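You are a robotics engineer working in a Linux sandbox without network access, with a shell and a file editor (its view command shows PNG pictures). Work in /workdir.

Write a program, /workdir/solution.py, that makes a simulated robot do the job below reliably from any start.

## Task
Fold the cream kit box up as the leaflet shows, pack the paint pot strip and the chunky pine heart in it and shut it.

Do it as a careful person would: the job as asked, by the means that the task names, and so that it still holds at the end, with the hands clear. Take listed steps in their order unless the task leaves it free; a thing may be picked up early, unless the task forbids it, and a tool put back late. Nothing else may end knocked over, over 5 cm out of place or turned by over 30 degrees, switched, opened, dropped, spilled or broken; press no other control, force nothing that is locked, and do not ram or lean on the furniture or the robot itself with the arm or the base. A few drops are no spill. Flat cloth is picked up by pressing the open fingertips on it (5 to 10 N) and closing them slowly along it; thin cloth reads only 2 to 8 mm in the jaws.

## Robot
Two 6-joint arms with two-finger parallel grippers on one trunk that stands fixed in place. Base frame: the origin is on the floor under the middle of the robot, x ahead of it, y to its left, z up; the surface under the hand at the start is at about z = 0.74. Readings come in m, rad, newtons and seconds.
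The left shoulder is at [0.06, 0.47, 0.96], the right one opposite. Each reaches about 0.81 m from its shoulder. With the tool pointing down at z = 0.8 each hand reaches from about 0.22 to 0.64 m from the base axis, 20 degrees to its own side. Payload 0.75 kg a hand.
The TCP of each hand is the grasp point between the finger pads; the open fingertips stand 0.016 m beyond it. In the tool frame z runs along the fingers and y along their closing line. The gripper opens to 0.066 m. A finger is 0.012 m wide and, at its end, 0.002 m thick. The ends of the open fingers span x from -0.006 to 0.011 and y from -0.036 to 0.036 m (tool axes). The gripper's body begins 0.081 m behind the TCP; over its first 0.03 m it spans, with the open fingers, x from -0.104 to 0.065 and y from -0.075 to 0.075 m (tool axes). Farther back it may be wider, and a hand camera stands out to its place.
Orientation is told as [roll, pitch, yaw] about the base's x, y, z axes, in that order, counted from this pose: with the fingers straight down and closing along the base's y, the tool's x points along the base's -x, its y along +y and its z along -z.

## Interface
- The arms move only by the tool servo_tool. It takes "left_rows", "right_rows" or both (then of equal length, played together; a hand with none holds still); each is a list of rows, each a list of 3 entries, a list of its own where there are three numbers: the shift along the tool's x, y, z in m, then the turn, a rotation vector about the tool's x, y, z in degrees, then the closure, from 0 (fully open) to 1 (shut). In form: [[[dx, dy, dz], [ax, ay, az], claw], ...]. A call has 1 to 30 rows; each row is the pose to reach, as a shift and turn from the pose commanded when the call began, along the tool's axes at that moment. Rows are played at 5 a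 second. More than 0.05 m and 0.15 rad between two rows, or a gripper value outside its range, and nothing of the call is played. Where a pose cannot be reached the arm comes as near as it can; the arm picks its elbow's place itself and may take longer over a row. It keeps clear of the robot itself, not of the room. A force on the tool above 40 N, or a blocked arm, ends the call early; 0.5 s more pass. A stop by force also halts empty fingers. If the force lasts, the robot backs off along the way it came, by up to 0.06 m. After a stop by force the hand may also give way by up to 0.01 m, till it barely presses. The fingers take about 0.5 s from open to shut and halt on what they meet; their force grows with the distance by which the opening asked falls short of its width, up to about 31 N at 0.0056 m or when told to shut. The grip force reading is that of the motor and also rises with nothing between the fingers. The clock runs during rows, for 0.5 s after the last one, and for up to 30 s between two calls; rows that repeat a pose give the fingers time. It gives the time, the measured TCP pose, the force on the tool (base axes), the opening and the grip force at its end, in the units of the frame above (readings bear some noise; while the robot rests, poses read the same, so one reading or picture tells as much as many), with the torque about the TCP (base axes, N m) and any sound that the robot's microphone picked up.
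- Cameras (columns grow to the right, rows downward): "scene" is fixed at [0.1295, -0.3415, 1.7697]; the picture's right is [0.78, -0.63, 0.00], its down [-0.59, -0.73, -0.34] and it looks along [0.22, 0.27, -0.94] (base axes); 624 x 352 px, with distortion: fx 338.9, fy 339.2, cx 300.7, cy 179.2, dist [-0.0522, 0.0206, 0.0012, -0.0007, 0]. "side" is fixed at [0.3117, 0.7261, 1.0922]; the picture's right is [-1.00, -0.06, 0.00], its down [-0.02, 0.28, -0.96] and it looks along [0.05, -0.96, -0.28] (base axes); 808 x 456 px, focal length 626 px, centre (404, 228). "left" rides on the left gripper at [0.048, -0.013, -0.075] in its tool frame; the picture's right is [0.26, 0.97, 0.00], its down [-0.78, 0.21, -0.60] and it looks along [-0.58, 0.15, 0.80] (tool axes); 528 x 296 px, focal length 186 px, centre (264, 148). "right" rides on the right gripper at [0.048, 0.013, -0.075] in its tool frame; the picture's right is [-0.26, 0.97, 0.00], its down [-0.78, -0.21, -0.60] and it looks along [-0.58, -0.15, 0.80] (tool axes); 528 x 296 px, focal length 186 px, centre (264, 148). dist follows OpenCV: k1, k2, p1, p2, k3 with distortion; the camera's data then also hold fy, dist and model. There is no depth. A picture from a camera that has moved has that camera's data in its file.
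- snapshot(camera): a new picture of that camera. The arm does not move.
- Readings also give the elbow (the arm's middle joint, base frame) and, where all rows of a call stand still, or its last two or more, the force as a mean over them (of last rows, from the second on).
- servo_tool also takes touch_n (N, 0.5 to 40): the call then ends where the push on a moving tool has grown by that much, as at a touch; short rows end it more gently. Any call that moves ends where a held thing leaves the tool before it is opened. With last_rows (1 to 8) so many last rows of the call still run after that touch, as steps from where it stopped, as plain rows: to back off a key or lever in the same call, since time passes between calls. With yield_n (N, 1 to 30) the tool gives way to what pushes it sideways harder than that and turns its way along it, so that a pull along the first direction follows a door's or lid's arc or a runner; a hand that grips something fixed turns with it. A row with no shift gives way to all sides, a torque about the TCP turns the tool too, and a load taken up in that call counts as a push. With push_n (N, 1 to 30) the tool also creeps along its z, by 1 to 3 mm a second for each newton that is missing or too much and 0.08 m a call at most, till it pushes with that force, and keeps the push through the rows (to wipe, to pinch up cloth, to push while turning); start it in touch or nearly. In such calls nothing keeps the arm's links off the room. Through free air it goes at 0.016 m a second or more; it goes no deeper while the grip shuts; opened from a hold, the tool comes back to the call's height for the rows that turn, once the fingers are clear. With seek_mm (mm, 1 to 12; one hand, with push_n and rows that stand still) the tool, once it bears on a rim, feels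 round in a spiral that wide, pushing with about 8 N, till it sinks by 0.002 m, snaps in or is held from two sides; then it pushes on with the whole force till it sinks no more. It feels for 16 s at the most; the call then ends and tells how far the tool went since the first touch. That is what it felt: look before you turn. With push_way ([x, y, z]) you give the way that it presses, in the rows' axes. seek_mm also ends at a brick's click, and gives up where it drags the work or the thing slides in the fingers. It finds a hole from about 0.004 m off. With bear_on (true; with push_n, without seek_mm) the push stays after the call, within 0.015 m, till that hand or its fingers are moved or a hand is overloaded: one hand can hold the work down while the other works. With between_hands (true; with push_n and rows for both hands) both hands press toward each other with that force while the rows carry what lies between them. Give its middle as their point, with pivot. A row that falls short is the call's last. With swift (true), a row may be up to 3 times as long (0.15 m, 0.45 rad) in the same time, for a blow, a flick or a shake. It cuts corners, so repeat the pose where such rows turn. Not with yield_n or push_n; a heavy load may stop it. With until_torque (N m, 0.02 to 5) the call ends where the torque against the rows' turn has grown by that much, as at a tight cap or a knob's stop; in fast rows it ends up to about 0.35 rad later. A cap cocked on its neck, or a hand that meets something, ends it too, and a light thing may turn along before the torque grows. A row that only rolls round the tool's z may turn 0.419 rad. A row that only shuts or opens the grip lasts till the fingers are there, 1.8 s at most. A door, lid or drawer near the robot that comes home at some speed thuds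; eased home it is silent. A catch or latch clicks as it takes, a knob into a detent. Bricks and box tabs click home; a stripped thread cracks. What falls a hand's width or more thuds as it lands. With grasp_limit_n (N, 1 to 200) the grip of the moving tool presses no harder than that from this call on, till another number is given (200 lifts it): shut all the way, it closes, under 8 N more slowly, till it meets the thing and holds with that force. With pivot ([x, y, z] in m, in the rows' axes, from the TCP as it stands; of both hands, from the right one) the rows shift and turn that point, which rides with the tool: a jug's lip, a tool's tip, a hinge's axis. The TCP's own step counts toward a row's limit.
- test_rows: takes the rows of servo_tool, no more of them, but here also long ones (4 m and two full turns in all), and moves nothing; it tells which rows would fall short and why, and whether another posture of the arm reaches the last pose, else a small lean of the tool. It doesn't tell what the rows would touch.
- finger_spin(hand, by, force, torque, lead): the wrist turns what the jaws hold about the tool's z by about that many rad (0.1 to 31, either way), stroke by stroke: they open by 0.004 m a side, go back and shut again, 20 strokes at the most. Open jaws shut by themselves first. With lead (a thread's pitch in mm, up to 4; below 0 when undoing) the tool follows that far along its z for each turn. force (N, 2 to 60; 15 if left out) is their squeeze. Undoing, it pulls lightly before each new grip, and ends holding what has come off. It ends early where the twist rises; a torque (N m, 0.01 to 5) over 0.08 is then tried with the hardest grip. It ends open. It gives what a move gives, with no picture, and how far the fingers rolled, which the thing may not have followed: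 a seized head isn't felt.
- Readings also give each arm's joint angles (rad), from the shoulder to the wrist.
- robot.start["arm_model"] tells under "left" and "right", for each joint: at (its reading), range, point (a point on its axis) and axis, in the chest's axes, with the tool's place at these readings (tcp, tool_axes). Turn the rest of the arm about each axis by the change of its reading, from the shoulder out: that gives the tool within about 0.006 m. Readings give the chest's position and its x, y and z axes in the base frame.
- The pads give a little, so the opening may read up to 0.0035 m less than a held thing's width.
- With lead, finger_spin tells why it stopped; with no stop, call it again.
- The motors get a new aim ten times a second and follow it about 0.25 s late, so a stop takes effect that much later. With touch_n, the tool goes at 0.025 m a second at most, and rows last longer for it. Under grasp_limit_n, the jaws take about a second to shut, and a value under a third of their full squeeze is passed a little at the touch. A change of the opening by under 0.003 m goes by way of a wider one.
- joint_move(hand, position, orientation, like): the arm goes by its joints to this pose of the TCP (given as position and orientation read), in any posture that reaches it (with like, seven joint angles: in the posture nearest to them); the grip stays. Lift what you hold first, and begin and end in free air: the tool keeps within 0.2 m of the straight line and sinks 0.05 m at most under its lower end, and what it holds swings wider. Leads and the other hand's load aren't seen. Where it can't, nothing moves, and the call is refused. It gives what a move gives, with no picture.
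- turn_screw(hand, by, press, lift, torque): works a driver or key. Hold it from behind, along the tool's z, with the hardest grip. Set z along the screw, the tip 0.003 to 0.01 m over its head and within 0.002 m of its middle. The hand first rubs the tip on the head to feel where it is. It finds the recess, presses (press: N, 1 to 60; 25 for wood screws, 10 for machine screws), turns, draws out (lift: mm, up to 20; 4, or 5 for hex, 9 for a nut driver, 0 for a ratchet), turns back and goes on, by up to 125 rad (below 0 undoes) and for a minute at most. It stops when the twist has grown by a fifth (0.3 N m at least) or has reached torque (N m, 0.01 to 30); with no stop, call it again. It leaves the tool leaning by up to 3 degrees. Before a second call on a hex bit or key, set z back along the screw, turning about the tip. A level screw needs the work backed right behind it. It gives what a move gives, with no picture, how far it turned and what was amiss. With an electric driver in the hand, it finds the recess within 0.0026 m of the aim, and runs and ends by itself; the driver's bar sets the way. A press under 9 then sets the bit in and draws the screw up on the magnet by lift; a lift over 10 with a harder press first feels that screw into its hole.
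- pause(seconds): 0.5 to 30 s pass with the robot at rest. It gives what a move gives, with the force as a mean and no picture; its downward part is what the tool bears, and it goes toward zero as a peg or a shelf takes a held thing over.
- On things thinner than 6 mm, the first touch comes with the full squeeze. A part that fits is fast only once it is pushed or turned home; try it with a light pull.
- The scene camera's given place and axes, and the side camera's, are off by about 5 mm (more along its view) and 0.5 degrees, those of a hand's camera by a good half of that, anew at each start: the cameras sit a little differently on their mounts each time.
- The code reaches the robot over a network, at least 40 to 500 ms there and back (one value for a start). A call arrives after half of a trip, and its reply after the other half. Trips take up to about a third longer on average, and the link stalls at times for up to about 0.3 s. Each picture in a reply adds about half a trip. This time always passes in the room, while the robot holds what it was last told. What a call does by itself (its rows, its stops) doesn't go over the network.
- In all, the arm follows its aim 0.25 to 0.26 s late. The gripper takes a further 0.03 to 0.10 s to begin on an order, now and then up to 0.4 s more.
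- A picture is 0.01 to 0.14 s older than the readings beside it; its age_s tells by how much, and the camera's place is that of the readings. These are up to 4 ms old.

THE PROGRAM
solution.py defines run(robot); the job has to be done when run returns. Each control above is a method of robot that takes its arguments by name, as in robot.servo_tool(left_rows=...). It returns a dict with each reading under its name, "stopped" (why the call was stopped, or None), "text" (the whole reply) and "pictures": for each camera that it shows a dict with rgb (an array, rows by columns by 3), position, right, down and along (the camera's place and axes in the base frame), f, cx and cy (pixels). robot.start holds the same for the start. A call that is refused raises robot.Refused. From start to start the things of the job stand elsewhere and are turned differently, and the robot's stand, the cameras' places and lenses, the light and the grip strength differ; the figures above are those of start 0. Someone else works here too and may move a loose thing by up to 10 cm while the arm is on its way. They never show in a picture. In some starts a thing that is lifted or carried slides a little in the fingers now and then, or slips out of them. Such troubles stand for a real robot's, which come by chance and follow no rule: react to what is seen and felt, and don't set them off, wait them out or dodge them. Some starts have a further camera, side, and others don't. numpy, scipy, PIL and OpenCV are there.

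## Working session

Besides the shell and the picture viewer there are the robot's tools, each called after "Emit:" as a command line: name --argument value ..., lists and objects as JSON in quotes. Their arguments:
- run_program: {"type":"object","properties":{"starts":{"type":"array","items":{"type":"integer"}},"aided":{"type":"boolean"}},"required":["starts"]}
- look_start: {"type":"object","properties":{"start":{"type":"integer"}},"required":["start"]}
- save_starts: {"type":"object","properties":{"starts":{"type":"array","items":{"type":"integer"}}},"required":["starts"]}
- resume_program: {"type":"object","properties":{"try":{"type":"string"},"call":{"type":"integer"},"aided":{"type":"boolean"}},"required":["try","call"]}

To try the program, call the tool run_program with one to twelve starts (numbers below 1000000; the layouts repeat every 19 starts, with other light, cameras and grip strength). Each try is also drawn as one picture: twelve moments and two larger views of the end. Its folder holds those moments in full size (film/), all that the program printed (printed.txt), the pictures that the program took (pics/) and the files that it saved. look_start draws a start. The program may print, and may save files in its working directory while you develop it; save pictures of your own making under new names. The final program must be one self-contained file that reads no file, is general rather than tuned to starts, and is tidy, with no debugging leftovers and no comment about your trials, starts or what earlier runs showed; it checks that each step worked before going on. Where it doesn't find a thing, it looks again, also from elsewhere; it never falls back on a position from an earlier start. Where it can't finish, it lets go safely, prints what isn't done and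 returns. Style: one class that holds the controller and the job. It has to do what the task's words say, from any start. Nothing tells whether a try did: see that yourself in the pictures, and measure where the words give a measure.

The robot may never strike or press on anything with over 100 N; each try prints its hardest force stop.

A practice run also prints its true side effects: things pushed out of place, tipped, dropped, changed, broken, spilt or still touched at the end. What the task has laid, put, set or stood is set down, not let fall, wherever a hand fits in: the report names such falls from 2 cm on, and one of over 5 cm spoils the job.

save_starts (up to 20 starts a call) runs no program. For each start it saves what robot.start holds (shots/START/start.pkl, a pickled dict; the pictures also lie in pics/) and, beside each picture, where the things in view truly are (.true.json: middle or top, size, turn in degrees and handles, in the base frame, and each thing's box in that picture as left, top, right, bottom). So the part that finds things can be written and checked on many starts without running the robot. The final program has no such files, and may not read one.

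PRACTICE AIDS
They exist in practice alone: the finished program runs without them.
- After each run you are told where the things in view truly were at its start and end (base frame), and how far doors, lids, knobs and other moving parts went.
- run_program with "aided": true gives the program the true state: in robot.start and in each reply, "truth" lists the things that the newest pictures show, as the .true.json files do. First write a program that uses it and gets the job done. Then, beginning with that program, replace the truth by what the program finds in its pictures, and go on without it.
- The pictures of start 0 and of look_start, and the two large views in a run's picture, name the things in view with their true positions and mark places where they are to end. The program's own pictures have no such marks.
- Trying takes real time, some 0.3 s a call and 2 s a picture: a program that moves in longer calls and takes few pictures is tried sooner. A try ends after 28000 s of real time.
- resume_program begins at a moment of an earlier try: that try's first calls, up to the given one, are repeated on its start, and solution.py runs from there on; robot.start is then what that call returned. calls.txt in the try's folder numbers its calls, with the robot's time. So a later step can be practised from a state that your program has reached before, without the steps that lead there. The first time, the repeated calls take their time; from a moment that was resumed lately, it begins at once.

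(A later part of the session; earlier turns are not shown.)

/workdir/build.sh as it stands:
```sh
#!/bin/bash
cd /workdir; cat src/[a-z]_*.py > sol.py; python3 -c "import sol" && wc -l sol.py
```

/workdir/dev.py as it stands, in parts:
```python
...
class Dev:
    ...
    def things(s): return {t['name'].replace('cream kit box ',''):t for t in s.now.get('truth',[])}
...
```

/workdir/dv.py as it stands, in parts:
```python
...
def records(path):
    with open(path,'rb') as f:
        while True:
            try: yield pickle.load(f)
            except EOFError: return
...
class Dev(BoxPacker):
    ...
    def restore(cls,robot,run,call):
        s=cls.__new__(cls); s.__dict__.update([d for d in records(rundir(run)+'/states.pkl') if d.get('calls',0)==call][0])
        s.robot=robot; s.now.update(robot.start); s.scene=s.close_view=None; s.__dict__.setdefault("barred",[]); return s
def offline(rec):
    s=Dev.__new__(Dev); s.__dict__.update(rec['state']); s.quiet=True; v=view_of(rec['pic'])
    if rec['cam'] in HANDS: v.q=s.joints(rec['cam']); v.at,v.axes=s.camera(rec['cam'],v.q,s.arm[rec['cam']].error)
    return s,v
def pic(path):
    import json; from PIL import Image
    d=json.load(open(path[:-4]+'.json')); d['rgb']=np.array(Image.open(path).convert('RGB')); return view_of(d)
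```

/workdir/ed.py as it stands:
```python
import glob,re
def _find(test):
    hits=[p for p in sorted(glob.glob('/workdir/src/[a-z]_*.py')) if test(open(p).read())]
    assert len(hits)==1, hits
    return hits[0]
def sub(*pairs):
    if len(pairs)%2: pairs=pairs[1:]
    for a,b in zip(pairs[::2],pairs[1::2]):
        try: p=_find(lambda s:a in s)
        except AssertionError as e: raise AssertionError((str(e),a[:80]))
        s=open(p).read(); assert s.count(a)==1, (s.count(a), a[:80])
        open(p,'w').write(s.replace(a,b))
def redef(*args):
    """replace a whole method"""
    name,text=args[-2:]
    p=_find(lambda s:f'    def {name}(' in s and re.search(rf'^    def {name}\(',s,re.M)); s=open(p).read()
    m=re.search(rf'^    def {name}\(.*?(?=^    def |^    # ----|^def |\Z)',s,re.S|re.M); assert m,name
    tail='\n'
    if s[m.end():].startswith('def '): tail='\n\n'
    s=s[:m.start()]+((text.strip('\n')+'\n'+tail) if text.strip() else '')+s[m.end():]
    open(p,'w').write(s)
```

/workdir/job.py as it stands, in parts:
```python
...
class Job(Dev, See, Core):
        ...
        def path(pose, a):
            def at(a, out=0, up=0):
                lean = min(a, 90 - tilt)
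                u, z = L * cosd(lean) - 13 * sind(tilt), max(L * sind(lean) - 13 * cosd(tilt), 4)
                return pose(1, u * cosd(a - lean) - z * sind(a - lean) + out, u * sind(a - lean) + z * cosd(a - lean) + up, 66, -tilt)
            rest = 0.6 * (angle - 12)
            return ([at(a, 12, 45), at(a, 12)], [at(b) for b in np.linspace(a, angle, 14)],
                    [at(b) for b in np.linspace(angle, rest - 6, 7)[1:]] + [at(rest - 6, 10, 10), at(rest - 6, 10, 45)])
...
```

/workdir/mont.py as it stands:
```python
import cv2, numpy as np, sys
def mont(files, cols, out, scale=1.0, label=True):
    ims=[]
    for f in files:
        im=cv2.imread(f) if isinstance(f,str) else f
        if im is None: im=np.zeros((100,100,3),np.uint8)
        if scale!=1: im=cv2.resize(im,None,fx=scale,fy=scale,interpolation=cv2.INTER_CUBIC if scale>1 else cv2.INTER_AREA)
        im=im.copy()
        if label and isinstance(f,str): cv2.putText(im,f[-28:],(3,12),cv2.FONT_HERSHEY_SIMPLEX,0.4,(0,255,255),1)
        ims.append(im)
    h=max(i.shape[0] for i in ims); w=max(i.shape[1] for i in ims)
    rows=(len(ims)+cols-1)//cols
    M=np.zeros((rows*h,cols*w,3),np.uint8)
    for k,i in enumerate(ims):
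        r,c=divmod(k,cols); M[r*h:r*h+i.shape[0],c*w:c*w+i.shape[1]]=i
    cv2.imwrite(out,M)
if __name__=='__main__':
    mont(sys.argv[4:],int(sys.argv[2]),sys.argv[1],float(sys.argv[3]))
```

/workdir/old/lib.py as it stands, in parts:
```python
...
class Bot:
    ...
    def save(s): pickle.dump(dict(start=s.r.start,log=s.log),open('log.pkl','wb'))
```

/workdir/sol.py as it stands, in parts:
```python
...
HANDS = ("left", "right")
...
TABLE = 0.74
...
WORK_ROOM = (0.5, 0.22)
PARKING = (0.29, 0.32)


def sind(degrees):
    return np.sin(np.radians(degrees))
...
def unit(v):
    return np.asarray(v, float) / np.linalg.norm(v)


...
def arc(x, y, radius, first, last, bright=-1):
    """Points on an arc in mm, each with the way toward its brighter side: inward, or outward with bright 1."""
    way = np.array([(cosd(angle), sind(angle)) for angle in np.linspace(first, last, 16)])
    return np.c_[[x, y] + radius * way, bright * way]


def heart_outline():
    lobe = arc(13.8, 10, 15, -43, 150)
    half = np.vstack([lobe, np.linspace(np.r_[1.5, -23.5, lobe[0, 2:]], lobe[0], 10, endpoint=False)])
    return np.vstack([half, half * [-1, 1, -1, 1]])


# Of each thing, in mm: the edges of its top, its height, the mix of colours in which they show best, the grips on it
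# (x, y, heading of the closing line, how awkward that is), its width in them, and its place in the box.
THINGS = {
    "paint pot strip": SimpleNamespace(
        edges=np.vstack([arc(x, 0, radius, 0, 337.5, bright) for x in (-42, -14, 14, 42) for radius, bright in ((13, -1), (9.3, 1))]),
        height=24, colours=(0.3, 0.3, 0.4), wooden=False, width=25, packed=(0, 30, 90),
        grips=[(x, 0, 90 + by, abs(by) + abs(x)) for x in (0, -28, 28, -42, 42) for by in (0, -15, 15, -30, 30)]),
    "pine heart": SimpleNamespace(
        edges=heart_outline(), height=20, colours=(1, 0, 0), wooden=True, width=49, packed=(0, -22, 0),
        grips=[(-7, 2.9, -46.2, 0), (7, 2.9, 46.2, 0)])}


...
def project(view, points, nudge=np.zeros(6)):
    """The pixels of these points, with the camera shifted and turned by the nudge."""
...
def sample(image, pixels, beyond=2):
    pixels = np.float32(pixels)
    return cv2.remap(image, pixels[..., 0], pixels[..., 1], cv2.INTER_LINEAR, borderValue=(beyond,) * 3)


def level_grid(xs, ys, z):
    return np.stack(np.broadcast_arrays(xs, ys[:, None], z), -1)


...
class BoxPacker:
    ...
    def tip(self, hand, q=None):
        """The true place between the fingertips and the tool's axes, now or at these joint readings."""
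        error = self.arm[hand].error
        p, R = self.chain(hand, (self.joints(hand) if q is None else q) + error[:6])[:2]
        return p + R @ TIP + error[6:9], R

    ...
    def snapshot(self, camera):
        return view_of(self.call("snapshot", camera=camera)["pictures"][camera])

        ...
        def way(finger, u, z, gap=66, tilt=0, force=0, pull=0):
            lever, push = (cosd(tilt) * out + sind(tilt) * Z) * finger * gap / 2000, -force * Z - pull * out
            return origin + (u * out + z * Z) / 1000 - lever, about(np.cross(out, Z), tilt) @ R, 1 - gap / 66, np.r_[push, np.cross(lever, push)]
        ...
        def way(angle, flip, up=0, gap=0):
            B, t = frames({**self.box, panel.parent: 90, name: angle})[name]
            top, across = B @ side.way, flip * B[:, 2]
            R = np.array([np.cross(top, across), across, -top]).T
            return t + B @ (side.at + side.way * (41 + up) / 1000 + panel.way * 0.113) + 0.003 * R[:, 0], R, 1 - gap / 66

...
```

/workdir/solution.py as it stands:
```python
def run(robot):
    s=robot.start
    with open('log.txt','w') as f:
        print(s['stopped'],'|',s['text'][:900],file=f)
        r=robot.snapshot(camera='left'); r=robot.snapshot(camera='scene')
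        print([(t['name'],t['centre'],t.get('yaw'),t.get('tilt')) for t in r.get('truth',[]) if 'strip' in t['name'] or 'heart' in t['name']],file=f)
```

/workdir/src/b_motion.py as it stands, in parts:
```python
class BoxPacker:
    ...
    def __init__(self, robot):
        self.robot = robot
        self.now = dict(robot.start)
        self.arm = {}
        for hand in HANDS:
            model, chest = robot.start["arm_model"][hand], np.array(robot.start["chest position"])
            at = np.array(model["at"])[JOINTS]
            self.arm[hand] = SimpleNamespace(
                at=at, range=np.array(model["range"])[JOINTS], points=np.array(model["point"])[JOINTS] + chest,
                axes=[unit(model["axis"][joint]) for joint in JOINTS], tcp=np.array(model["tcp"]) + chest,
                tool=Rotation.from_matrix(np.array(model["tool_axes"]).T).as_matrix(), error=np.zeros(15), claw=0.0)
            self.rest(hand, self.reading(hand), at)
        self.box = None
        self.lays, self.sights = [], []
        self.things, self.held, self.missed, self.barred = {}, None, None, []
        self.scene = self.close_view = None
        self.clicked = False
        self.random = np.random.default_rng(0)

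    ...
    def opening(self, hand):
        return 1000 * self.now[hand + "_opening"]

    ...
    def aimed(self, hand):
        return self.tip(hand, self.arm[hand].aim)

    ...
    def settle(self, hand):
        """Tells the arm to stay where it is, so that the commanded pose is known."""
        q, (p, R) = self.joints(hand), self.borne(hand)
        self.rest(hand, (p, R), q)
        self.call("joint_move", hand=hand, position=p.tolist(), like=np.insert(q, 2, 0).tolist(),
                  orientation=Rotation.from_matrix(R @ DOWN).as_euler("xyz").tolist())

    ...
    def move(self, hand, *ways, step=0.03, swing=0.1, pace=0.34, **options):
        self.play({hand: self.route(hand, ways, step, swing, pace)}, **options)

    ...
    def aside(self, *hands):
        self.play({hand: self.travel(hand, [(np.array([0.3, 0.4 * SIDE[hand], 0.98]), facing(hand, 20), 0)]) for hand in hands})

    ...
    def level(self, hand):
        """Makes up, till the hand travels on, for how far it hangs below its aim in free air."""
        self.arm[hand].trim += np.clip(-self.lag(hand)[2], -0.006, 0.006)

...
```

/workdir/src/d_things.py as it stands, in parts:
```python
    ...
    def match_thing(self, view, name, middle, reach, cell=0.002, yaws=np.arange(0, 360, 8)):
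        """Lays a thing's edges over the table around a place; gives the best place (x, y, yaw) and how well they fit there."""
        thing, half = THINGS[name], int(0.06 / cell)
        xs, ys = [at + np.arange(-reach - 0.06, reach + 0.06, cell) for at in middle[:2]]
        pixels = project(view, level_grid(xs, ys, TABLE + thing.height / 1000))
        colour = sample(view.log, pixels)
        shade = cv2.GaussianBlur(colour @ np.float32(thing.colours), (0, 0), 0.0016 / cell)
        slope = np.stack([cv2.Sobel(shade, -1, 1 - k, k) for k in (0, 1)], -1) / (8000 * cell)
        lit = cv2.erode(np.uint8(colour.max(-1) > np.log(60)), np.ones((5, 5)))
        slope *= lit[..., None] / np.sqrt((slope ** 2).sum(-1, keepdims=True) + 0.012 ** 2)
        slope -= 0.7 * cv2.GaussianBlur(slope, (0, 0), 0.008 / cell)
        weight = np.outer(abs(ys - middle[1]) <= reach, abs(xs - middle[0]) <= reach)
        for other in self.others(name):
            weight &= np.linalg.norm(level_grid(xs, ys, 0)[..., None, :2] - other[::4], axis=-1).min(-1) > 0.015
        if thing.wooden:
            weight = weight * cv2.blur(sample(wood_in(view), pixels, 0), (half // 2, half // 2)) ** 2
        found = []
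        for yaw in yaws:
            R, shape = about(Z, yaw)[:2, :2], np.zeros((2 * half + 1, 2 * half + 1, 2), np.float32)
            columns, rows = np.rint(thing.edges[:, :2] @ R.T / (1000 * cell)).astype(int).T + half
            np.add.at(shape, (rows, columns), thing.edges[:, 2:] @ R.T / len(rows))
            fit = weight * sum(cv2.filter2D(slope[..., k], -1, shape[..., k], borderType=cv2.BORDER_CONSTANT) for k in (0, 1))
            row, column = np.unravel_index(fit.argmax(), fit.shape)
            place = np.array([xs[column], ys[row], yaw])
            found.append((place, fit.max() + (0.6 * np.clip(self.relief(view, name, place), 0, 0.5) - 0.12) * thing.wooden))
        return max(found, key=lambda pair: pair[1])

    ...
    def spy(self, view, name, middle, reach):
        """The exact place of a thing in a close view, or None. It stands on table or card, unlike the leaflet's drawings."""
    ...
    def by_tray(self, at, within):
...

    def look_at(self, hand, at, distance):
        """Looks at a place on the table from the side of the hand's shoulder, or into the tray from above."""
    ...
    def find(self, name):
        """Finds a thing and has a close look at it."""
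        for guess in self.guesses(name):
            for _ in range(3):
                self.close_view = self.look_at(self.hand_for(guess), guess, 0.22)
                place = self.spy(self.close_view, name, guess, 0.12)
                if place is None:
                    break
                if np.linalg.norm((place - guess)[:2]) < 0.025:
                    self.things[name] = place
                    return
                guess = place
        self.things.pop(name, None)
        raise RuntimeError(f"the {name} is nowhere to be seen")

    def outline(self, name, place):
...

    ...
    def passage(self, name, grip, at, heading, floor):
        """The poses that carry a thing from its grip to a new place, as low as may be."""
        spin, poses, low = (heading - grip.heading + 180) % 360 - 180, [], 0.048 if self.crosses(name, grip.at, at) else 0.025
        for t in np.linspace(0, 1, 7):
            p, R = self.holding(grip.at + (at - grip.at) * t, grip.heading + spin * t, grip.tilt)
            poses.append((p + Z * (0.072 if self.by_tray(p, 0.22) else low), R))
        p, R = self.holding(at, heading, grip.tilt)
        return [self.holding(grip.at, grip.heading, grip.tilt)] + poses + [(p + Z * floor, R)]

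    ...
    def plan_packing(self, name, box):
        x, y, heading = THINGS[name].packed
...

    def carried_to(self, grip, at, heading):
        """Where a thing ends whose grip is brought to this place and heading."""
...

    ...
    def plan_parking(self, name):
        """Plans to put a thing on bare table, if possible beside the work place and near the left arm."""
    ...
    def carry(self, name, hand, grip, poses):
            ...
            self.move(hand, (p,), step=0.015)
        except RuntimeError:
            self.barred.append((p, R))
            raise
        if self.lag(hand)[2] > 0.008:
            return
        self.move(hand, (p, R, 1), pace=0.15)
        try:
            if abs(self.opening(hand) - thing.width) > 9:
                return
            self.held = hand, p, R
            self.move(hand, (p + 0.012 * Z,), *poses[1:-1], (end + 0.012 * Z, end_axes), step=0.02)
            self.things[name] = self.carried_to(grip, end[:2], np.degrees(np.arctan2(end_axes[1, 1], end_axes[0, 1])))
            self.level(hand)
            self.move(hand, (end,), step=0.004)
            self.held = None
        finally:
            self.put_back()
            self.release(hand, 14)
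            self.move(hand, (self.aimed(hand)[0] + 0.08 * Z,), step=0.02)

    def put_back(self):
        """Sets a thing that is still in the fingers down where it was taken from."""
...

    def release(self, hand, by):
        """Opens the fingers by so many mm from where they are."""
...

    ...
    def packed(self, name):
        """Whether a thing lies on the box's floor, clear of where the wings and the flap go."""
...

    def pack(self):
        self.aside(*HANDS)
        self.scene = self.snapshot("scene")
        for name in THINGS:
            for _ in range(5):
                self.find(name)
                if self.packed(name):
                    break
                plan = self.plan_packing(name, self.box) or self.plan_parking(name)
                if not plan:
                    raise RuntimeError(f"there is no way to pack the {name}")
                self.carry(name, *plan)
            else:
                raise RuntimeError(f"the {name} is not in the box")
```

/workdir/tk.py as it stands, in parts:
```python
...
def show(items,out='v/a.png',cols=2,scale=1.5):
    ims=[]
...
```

Emit:
resume_program --try "107_start313" --call 50 --aided true

```text
start 313: the program ran to its end; ended at 99 s after 2 calls; force stops 0; side effects: kit paints is still touched; picture: runs/109_start313/film.png
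truly, at the start (base frame, m): cream kit box middle [0.316, -0.032, 0.741], turned 169.0 degrees; paint pot strip middle [0.411, 0.261, 0.752], turned -72.0 degrees; cream kit box inside top [0.316, -0.034, 0.742], turned 169.0 degrees; chunky pine heart middle [0.313, 0.252, 0.75], turned 165.0 degrees; cream kit box left side middle [0.417, -0.051, 0.741], turned to -0.0 degrees (shut 90.0, open 0.0); cream kit box front wall middle [0.336, 0.073, 0.741], turned to -0.0 degrees (shut 90.0, open 0.0); cream kit box back wall middle [0.296, -0.137, 0.741], turned to -0.0 degrees (shut 90.0, open 0.0); cream kit box left front ear middle [0.437, 0.054, 0.741], turned to -0.0 degrees (shut 90.0, open 0.0); cream kit box left back ear middle [0.397, -0.156, 0.741], turned to 0.0 degrees (shut 90.0, open 0.0); cream kit box inner wall middle [0.347, 0.13, 0.741], turned to 0.0 degrees (shut 90.0, open 0.0); cream kit box right side middle [0.215, -0.013, 0.741], turned to -0.0 degrees (shut 90.0, open 0.0); cream kit box wall top middle [0.341, 0.102, 0.741], turned to -0.0 degrees (shut 90.0, open 0.0); blue sock middle [0.549, 0.345, 0.744], its own corners (two of the hem, then the upper outer ends) [[0.408, 0.382, 0.745], [0.541, 0.279, 0.745], [0.701, 0.352, 0.746], [0.674, 0.402, 0.747]], the middle of its top edge [0.521, 0.35, 0.741], 100% lying open; cream kit box right front ear middle [0.235, 0.092, 0.741], turned to -0.0 degrees (shut 90.0, open 0.0); cream kit box right back ear middle [0.196, -0.118, 0.741], turned to 0.0 degrees (shut 90.0, open 0.0); cream kit box lid middle [0.277, -0.238, 0.741], turned to 0.0 degrees (shut 90.0, open 0.0)
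truly, at the end (base frame, m): cream kit box middle [0.316, -0.032, 0.741], turned 169.0 degrees; paint pot strip middle [0.289, 0.365, 0.752], turned -90.0 degrees; cream kit box inside top [0.316, -0.034, 0.742], turned 169.0 degrees; chunky pine heart middle [0.313, 0.252, 0.75], turned 165.0 degrees; cream kit box inner wall middle [0.347, 0.13, 0.741], turned to 0.0 degrees (shut 90.0, open 0.0); cream kit box lid flap middle [0.259, -0.334, 0.741], turned to 0.0 degrees (shut 90.0, open 0.0); blue sock middle [0.549, 0.345, 0.744], its own corners (two of the hem, then the upper outer ends) [[0.408, 0.382, 0.745], [0.541, 0.279, 0.745], [0.701, 0.352, 0.746], [0.674, 0.402, 0.747]], the middle of its top edge [0.521, 0.35, 0.741], 100% lying open; cream kit box wall top middle [0.341, 0.102, 0.741], turned to -0.0 degrees (shut 90.0, open 0.0); blue sock middle [0.549, 0.44, 0.744], its own corners (two of the hem, then the upper outer ends) [[0.408, 0.477, 0.745], [0.541, 0.374, 0.745], [0.701, 0.447, 0.746], [0.674, 0.497, 0.747]], the middle of its top edge [0.521, 0.445, 0.741], 100% lying open; cream kit box right front ear middle [0.235, 0.092, 0.741], turned to -0.0 degrees (shut 90.0, open 0.0); cream kit box left lid wing middle [0.368, -0.259, 0.741], turned to 0.0 degrees (shut 90.0, open 0.0); cream kit box front wall middle [0.336, 0.073, 0.741], turned to -0.0 degrees (shut 90.0, open 0.0); cream kit box lid middle [0.277, -0.238, 0.741], turned to 0.0 degrees (shut 90.0, open 0.0); cream kit box right lid wing middle [0.186, -0.224, 0.741], turned to 0.0 degrees (shut 90.0, open 0.0); cream kit box left front ear middle [0.437, 0.054, 0.741], turned to -0.0 degrees (shut 90.0, open 0.0); cream kit box left back ear middle [0.397, -0.156, 0.741],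 turned to 0.0 degrees (shut 90.0, open 0.0)
truly, parts that move: cream kit box left side turns from 90 (shut) to 0 (open) degrees: -0 at the start, -0 to -0 on the way, -0 at the end; cream kit box front wall turns from 90 (shut) to 0 (open) degrees: -0 at the start, -0 to -0 on the way, -0 at the end; cream kit box back wall turns from 90 (shut) to 0 (open) degrees: -0 at the start, -0 to -0 on the way, -0 at the end; cream kit box left front ear turns from 90 (shut) to 0 (open) degrees: -0 at the start, -0 to -0 on the way, -0 at the end; cream kit box left back ear turns from 90 (shut) to 0 (open) degrees: 0 at the start, 0 to 0 on the way, 0 at the end; cream kit box inner wall turns from 90 (shut) to 0 (open) degrees: 0 at the start, 0 to 0 on the way, 0 at the end; cream kit box right side turns from 90 (shut) to 0 (open) degrees: -0 at the start, -0 to -0 on the way, -0 at the end; cream kit box wall top turns from 90 (shut) to 0 (open) degrees: -0 at the start, -0 to -0 on the way, -0 at the end
```

```bash
cd /workdir && cat runs/109_start313/log.txt; cat > peek.py <<'E'
def run(robot):
    s=robot.start
    with open('log.txt','w') as f:
        print(s['stopped'],'|',s['text'][:700],file=f)
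        print([(t['name'],t['centre'],t.get('yaw'),t.get('tilt')) for t in s.get('truth',[]) if 'strip' in t['name'] or 'heart' in t['name']],file=f)
        r=robot.snapshot(camera='left'); r=robot.snapshot(camera='scene')
        print([(t['name'],t['centre'],t.get('yaw'),t.get('tilt')) for t in r.get('truth',[]) if 'strip' in t['name'] or 'heart' in t['name']],file=f)
E
cp peek.py solution.py
```

```text
None | t: 97.9
left_position: [0.2905, 0.3662, 0.775]
left_orientation: [-0.007, -0.014, 1.525]
left_wrist_force: [-1.8, 0.7, 21.0]
left_moment: [0.01, 0.11, 0.04]
left_opening: 0.0195
left_grip_force: 27.9
left_joint angles: [0.435, 0.197, 0.0, 2.477, -0.031, 0.466, 1.988]
left_elbow: [0.165, 0.4188, 1.245]
right_position: [0.3055, -0.3927, 0.9974]
right_orientation: [0.063, 0.056, -0.49]
right_wrist_force: [-0.2, 0.5, -0.3]
right_moment: [0.01, 0.0, 0.02]
right_opening: 0.0658
right_grip_force: 0.1
right_joint angles: [0.239, -0.312, 0.0, 2.11, 0.087, 1.346, 0.71]
right_elbow: [0.0222, -0.4788, 1.2636]
left joints allow a turn about the tool's z of: [5.061, -1.047]
chest position: [-0.0001, -0.0003, 0.96]
chest axes: [[1.0, 0.0, 0.0002], [0.0, 1.0, 0.0002], [-0.0002, -0.0002, 1.0]]
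[('paint pot strip', [0.289, 0.365, 0.752], -90.0, 0), ('chunky pine heart', [0.313, 0.252, 0.75], 165.0, 0)]
```

Emit:
resume_program --try "107_start313" --call 51 --aided true

```text
start 313: the program ran to its end; ended at 100 s after 2 calls; force stops 1, the hardest at 48 N; side effects: kit paints is still touched; picture: runs/110_start313/film.png
truly, at the start (base frame, m): cream kit box middle [0.316, -0.032, 0.741], turned 169.0 degrees; paint pot strip middle [0.411, 0.261, 0.752], turned -72.0 degrees; cream kit box inside top [0.316, -0.034, 0.742], turned 169.0 degrees; chunky pine heart middle [0.313, 0.252, 0.75], turned 165.0 degrees; cream kit box left side middle [0.417, -0.051, 0.741], turned to -0.0 degrees (shut 90.0, open 0.0); cream kit box front wall middle [0.336, 0.073, 0.741], turned to -0.0 degrees (shut 90.0, open 0.0); cream kit box back wall middle [0.296, -0.137, 0.741], turned to -0.0 degrees (shut 90.0, open 0.0); cream kit box left front ear middle [0.437, 0.054, 0.741], turned to -0.0 degrees (shut 90.0, open 0.0); cream kit box left back ear middle [0.397, -0.156, 0.741], turned to 0.0 degrees (shut 90.0, open 0.0); cream kit box inner wall middle [0.347, 0.13, 0.741], turned to 0.0 degrees (shut 90.0, open 0.0); cream kit box right side middle [0.215, -0.013, 0.741], turned to -0.0 degrees (shut 90.0, open 0.0); cream kit box wall top middle [0.341, 0.102, 0.741], turned to -0.0 degrees (shut 90.0, open 0.0); blue sock middle [0.549, 0.345, 0.744], its own corners (two of the hem, then the upper outer ends) [[0.408, 0.382, 0.745], [0.541, 0.279, 0.745], [0.701, 0.352, 0.746], [0.674, 0.402, 0.747]], the middle of its top edge [0.521, 0.35, 0.741], 100% lying open; cream kit box right front ear middle [0.235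, 0.092, 0.741], turned to -0.0 degrees (shut 90.0, open 0.0); cream kit box right back ear middle [0.196, -0.118, 0.741], turned to 0.0 degrees (shut 90.0, open 0.0); cream kit box lid middle [0.277, -0.238, 0.741], turned to 0.0 degrees (shut 90.0, open 0.0)
truly, at the end (base frame, m): cream kit box middle [0.316, -0.032, 0.741], turned 169.0 degrees; paint pot strip middle [0.289, 0.366, 0.752], turned -90.0 degrees; cream kit box inside top [0.316, -0.034, 0.742], turned 169.0 degrees; chunky pine heart middle [0.313, 0.252, 0.75], turned 165.0 degrees; cream kit box inner wall middle [0.347, 0.13, 0.741], turned to 0.0 degrees (shut 90.0, open 0.0); cream kit box lid flap middle [0.259, -0.334, 0.741], turned to 0.0 degrees (shut 90.0, open 0.0); blue sock middle [0.549, 0.345, 0.744], its own corners (two of the hem, then the upper outer ends) [[0.408, 0.382, 0.745], [0.541, 0.279, 0.745], [0.701, 0.352, 0.746], [0.674, 0.402, 0.747]], the middle of its top edge [0.521, 0.35, 0.741], 100% lying open; cream kit box wall top middle [0.341, 0.102, 0.741], turned to -0.0 degrees (shut 90.0, open 0.0); blue sock middle [0.549, 0.44, 0.744], its own corners (two of the hem, then the upper outer ends) [[0.408, 0.477, 0.745], [0.541, 0.374, 0.745], [0.701, 0.447, 0.746], [0.674, 0.497, 0.747]], the middle of its top edge [0.521, 0.445, 0.741], 100% lying open; cream kit box right front ear middle [0.235, 0.092, 0.741], turned to -0.0 degrees (shut 90.0, open 0.0); cream kit box left lid wing middle [0.368, -0.259, 0.741], turned to 0.0 degrees (shut 90.0, open 0.0); cream kit box front wall middle [0.336, 0.073, 0.741], turned to -0.0 degrees (shut 90.0, open 0.0); cream kit box lid middle [0.277, -0.238, 0.741], turned to 0.0 degrees (shut 90.0, open 0.0); cream kit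 box right lid wing middle [0.186, -0.224, 0.741], turned to 0.0 degrees (shut 90.0, open 0.0); cream kit box left front ear middle [0.437, 0.054, 0.741], turned to -0.0 degrees (shut 90.0, open 0.0); cream kit box left back ear middle [0.397, -0.156, 0.741], turned to 0.0 degrees (shut 90.0, open 0.0)
truly, parts that move: cream kit box left side turns from 90 (shut) to 0 (open) degrees: -0 at the start, -0 to -0 on the way, -0 at the end; cream kit box front wall turns from 90 (shut) to 0 (open) degrees: -0 at the start, -0 to -0 on the way, -0 at the end; cream kit box back wall turns from 90 (shut) to 0 (open) degrees: -0 at the start, -0 to -0 on the way, -0 at the end; cream kit box left front ear turns from 90 (shut) to 0 (open) degrees: -0 at the start, -0 to -0 on the way, -0 at the end; cream kit box left back ear turns from 90 (shut) to 0 (open) degrees: 0 at the start, 0 to 0 on the way, 0 at the end; cream kit box inner wall turns from 90 (shut) to 0 (open) degrees: 0 at the start, 0 to 0 on the way, 0 at the end; cream kit box right side turns from 90 (shut) to 0 (open) degrees: -0 at the start, -0 to -0 on the way, -0 at the end; cream kit box wall top turns from 90 (shut) to 0 (open) degrees: -0 at the start, -0 to -0 on the way, -0 at the end
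```

```bash
cd /workdir && cat runs/110_start313/log.txt; python3 mont.py v/a.png 2 1 $(ls runs/109_start313/pics/*left.png | tail -1) $(ls runs/110_start313/pics/*left.png | tail -1)
```

```text
stopped in row 3 (left hand): the force on the tool passed its limit at 48 N (the readings are from after the stop); the commanded pose is now the measured one | t: 99.2
left_position: [0.2905, 0.366, 0.7709]
left_orientation: [-0.007, -0.014, 1.529]
left_wrist_force: [0.8, -0.5, -0.9]
left_moment: [-0.2, -0.14, 0.07]
left_opening: 0.02
left_grip_force: 28.0
left_joint angles: [0.435, 0.213, 0.0, 2.478, -0.033, 0.45, 1.993]
left_elbow: [0.169, 0.4168, 1.244]
right_position: [0.3055, -0.3927, 0.9974]
right_orientation: [0.063, 0.058, -0.49]
right_wrist_force: [-0.1, 0.5, -0.3]
right_moment: [0.01, 0.0, 0.02]
right_opening: 0.0658
right_grip_force: 0.1
right_joint angles: [0.239, -0.312, 0.0, 2.11, 0.087, 1.346, 0.71]
right_elbow: [0.0222, -0.4788, 1.2636]
left joints allow a turn about the tool's z of: [5.061, -1.047]
chest position: [0.0001, -0.0001,
[('paint pot strip', [0.289, 0.365, 0.752], -90.0, 0), ('chunky pine heart', [0.313, 0.252, 0.75], 165.0, 0)]
[('paint pot strip', [0.289, 0.365, 0.752], -90.0, 0), ('chunky pine heart', [0.313, 0.252, 0.75], 165.0, 0)]
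```

```bash
cd /workdir; python3 mont.py v/a.png 3 1 runs/107_start313/pics/{083,088,091,093}_left.png runs/107_start313/pics/086_scene.png $(ls runs/096_start125/pics/*_left.png | tail -1); cat runs/10[0125]_*/moves.txt | grep -E "carry:9[0-9]+ " | awk '{print $2}' | sort | uniq -c | head -20; python3 - <<'E'
import glob,re,numpy as np
out=[]
for f in glob.glob('runs/10[0125]_*/moves.txt'):
    L=open(f).read().split('\n')
    for i,l in enumerate(L):
        if ' release:' in l and i>2 and 'carry' in L[i-1] and 'carry' in L[i-2] and 'carry' in L[i-3]:
            g=lambda l:[float(x) for x in re.findall(r'F \[([^\]]*)\]',l)[0].split()][2]
            out.append((g(L[i-3]),g(L[i-2]),g(L[i-1])))
a=np.array(out); print(len(a)); print('hover',np.percentile(a[:,1],[0,5,50,95,100]),'down',np.percentile(a[:,2],[0,5,50,95,100]),'diff',np.percentile(a[:,2]-a[:,1],[0,5,25,50,75,95,100]))
E
```

```text
     56 carry:939
     54 carry:945
     66 carry:946
     50 carry:948
     46 carry:951
     66 carry:952
      2 carry:955
     78 carry:956
     44 carry:959
      2 carry:961
     34 carry:962
     44 carry:964
      2 carry:966
     34 carry:967
      2 carry:969
     34 carry:970
      2 carry:974
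     34 carry:975
80
hover [0. 0. 1. 2. 3.] down [ 0.    1.    2.    8.05 21.  ] diff [-1.   -1.    1.    1.    3.25  7.05 20.  ]
```

View /workdir/v/a.png

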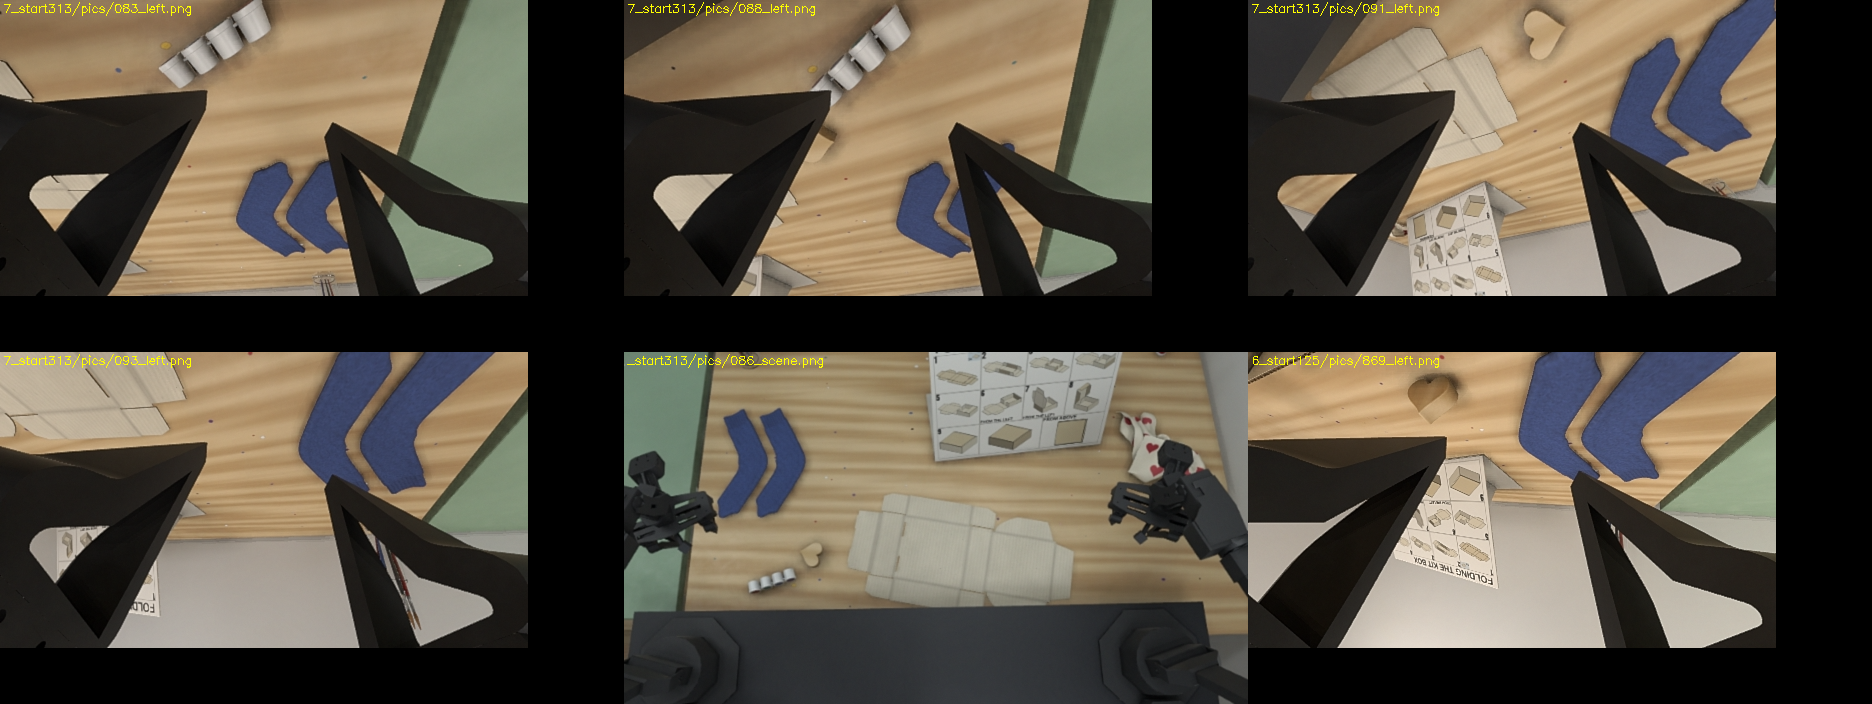

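```bash
cd /workdir && cat > /tmp/e2.py <<'E'
import sys,re; sys.path.insert(0,'/workdir')
from ed import *
sub('''# Of each thing, in mm: the edges of its top, its height, the mix of colours in which they show best, the grips on it
# (x, y, heading of the closing line, how awkward that is), its width in them, and its place in the box.
THINGS = {
    "paint pot strip": SimpleNamespace(
        edges=np.vstack([arc(x, 0, radius, 0, 337.5, bright) for x in (-42, -14, 14, 42) for radius, bright in ((13, -1), (9.3, 1))]),
        height=24, colours=(0.3, 0.3, 0.4), wooden=False, width=25, packed=(0, 30, 90),
        grips=[(x, 0, 90 + by, abs(by) + abs(x)) for x in (0, -28, 28, -42, 42) for by in (0, -15, 15, -30, 30)]),
    "pine heart": SimpleNamespace(
        edges=heart_outline(), height=20, colours=(1, 0, 0), wooden=True, width=49, packed=(0, -22, 0),
        grips=[(-7, 2.9, -46.2, 0), (7, 2.9, 46.2, 0)])}
''','''def lying_pot(x):
    """The outline of a tapered pot on its side, in the form that arc gives."""
    corners = np.array([(x + 10, -12), (x + 12.5, 12), (x - 12.5, 12), (x - 10, -12)])
    return np.array([np.r_[a + (b - a) * t, unit([a[1] - b[1], b[0] - a[0]])]
                     for a, b in zip(corners, np.roll(corners, -1, 0)) for t in np.linspace(0.1, 0.9, 8)])


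# Of each way that a thing may lie, in mm: its edges, their height, the mix of colours in which they show best, the grips
# on it (x, y, heading of the closing line, how awkward that is), its width in them, and its place in the box.
POTS = (-42, -14, 14, 42)
STRIP = SimpleNamespace(
    edges=np.vstack([arc(x, 0, radius, 0, 337.5, bright) for x in POTS for radius, bright in ((13, -1), (9.3, 1))]),
    height=24, colours=(0.3, 0.3, 0.4), wooden=False, width=25, packed=(0, 30, 90),
    grips=[(x, 0, 90 + by, abs(by) + abs(x)) for x in (0, -28, 28, -42, 42) for by in (0, -15, 15, -30, 30)])
TIPPED_STRIP = SimpleNamespace(**{**vars(STRIP), "edges": np.vstack([lying_pot(x) for x in POTS]), "height": 16, "colours": (0, 0, 1)})
HEART = SimpleNamespace(
    edges=heart_outline(), height=20, colours=(1, 0, 0), wooden=True, width=49, packed=(0, -22, 0),
    grips=[(-7, 2.9, -46.2, 0), (7, 2.9, 46.2, 0)])
THINGS = {"paint pot strip": [STRIP, TIPPED_STRIP], "pine heart": [HEART]}
''')
p='/workdir/src/d_things.py'; t=open(p).read(); t=t.replace('THINGS[name]','self.shape[name]'); open(p,'w').write(t)
sub('''        self.things, self.held, self.missed, self.barred = {}, None, None, []
''','''        self.things, self.shape = {}, {name: shapes[0] for name, shapes in THINGS.items()}
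        self.held, self.missed, self.barred, self.fallen = False, None, [], set()
''')
sub('''PARKING = (0.29, 0.32)
''','''PARKING = (0.29, 0.32)
# A thing is carried this high over its place, and over the tray: clear even if it has slid down to the fingertips.
HOVER, OVER_TRAY = 0.021, 0.077
''')
sub('(0.072 if self.by_tray(p, 0.22) else low)','(OVER_TRAY if self.by_tray(p, 0.22) else low)')
redef('guesses','''    def shapes(self, name):
        """Supposes in turn each way that a thing may lie."""
        for shape in THINGS[name]:
            self.shape[name] = shape
            yield shape

    def guesses(self, name):
        """Places where a thing may be: where it was seen last, then what wider views from several places show."""
        if name in self.things:
            yield self.things[name]
        self.aside(*HANDS)
        self.scene = self.snapshot("scene")
        yield from [self.match_thing(self.scene, name, (0.5, 0.12), 0.3)[0] for _ in self.shapes(name)]
        for hand, x, y in (("left", 0.34, 0.15), ("left", 0.3, 0.35), ("left", 0.5, 0.2), ("left", 0.62, 0.1), ("right", 0.45, -0.1)):
            view = self.look_at(hand, np.array([x, y]), 0.33)
            yield from [place for place, fit in [self.match_thing(view, name, (x, y), 0.25) for _ in self.shapes(name)] if fit > 0.45]
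''')
sub('''                place = self.spy(self.close_view, name, guess, 0.12)
                if place is None:
''','''                places = (self.spy(self.close_view, name, guess, 0.12) for _ in self.shapes(name))
                place = next((place for place in places if place is not None), None)
                if place is None:
''')
sub('''        thing, (p, R), (end, end_axes) = self.shape[name], poses[0], poses[-1]
        claw''','''        thing, (p, R) = self.shape[name], poses[0]
        claw''')
sub('''            if abs(self.opening(hand) - thing.width) > 9:
                return
            self.held = hand, p, R
            self.move(hand, (p + 0.012 * Z,), *poses[1:-1], (end + 0.012 * Z, end_axes), step=0.02)
            self.things[name] = self.carried_to(grip, end[:2], np.degrees(np.arctan2(end_axes[1, 1], end_axes[0, 1])))
            self.level(hand)
            self.move(hand, (end,), step=0.004)
            self.held = None
        finally:
            self.put_back()
            self.release(hand, 14)
''','''            if abs(self.opening(hand) - thing.width) <= 9:
                self.bring(name, hand, grip, [(p, R)] + poses[1:])
        finally:
            self.release(hand, 14)
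''')
redef('put_back','''    def bring(self, name, hand, grip, poses):
        """Sets a held thing down at the last pose, or back at the first if it is stopped on the way. Notes where it falls."""
        (p, R), (end, end_axes) = poses[0], poses[-1]
        try:
            self.held = True
            self.move(hand, (p + 0.012 * Z,), *poses[1:-1], (end + HOVER * Z, end_axes), step=0.02)
            self.things[name] = self.carried_to(grip, end[:2], np.degrees(np.arctan2(end_axes[1, 1], end_axes[0, 1])))
        except RuntimeError:
            end = p
            for each in HANDS:
                self.settle(each)
            if self.opening(hand) > 10:
                self.move(hand, (np.r_[self.aimed(hand)[0][:2], p[2] + OVER_TRAY],), (p + OVER_TRAY * Z, R), (p + HOVER * Z,))
        finally:
            self.held = False
        if self.opening(hand) > 10:
            self.set_down(hand, end)
            self.fallen.discard(name)
        else:
            self.things[name] = np.r_[self.tip(hand)[0][:2], grip.place[2]]
            self.fallen.add(name)

    def set_down(self, hand, p):
        """Lowers a held thing to its place, or only till it is felt to stand, for it may have slid down in the fingers."""
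        self.level(hand)
        free = self.now[hand + "_wrist_force"][2]
        for above in np.linspace(HOVER, 0, 8)[1:]:
            self.move(hand, (p + above * Z,))
            if self.now[hand + "_wrist_force"][2] > free + 9:
                return
''')
sub('''                if self.packed(name):
                    break
                plan = self.plan_packing(name, self.box) or self.plan_parking(name)
''','''                # A thing that fell into the box is taken again and set down properly, if the fingers can get at it.
                if self.packed(name) and not (name in self.fallen and tries < 3 and self.plan_packing(name, self.box)):
                    break
                plan = self.plan_packing(name, self.box) or self.plan_parking(name)
''')
sub('''            for _ in range(5):
                self.find(name)
''','''            for tries in range(6):
                self.find(name)
''')
E
python3 /tmp/e2.py && ./build.sh && sed -i 's/s.__dict__.setdefault("barred",\[\]); return s/s.__dict__.setdefault("barred",[]); s.__dict__.setdefault("shape",{n:v[0] for n,v in THINGS.items()}); s.__dict__.setdefault("fallen",set()); s.__dict__.setdefault("missed",None); return s/; s/s.quiet=True; v=view_of/s.quiet=True; s.__dict__.setdefault("shape",{n:v[0] for n,v in THINGS.items()}); v=view_of/' dv.py
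cat > t13.py <<'E'
from dv import *
from PIL import Image
rec=[r for r in records('runs/108_start313/pics.pkl')][-1]; s,_=offline(rec); s.things={}
N='paint pot strip'; ims=[]
for f in sorted(glob.glob('runs/107_start313/pics/*.png')):
    n=int(f.split('/')[-1][:3])
    if not 80<=n<=112: continue
    v=pic(f); out=[]
    for sh in s.shapes(N):
        r=s.match_thing(v,N,(0.27,0.33),0.12)[0]; pl,fit=s.match_thing(v,N,r,0.006,0.001,r[2]+np.arange(-12,13,2)); out.append(f'{fit:.2f} {np.round(pl*[1000,1000,1])}')
    print(f[-14:],*out)
    if fit>0.3 and len(ims)<4:
        xs,ys=np.arange(0.17,0.33,0.0005),np.arange(0.26,0.42,0.0005)
        im=sample(v.lens['rgb'],project(v,level_grid(xs,ys,TABLE+0.016))).copy()
        for p in s.outline(N,pl): cv2.circle(im,(int((p[0]-0.17)/0.0005),int((p[1]-0.26)/0.0005)),1,(255,0,0),-1)
        ims.append(im)
Image.fromarray(np.hstack(ims)).save('v/a.png')
E
python3 t13.py
```

```text
1639 sol.py
/081_scene.png 0.31 [241. 339. 288.] 0.82 [247. 329. 288.]
s/083_left.png 0.29 [255. 337. 106.] 0.75 [253. 347. 104.]
/086_scene.png 0.31 [241. 339. 288.] 0.82 [247. 329. 288.]
s/088_left.png 0.31 [249. 362. 106.] 0.68 [254. 346. 106.]
s/091_left.png 0.13 [328. 236. 256.] 0.37 [330. 257. 116.]
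s/093_left.png 0.12 [389. 221.  86.] 0.13 [386. 218. 352.]
s/095_left.png 0.00 [ 24.  84. -12.] 0.00 [ 24.  84. -12.]
/099_right.png 0.18 [346. 445.  88.] 0.37 [352. 338. 350.]
s/103_left.png 0.22 [265. 316. 108.] 0.55 [254. 353. 104.]
/108_scene.png 0.31 [241. 339. 288.] 0.82 [247. 329. 288.]
/110_scene.png 0.31 [241. 339. 288.] 0.82 [247. 329. 288.]
s/112_left.png 0.30 [249. 362. 106.] 0.68 [254. 346. 106.]
```

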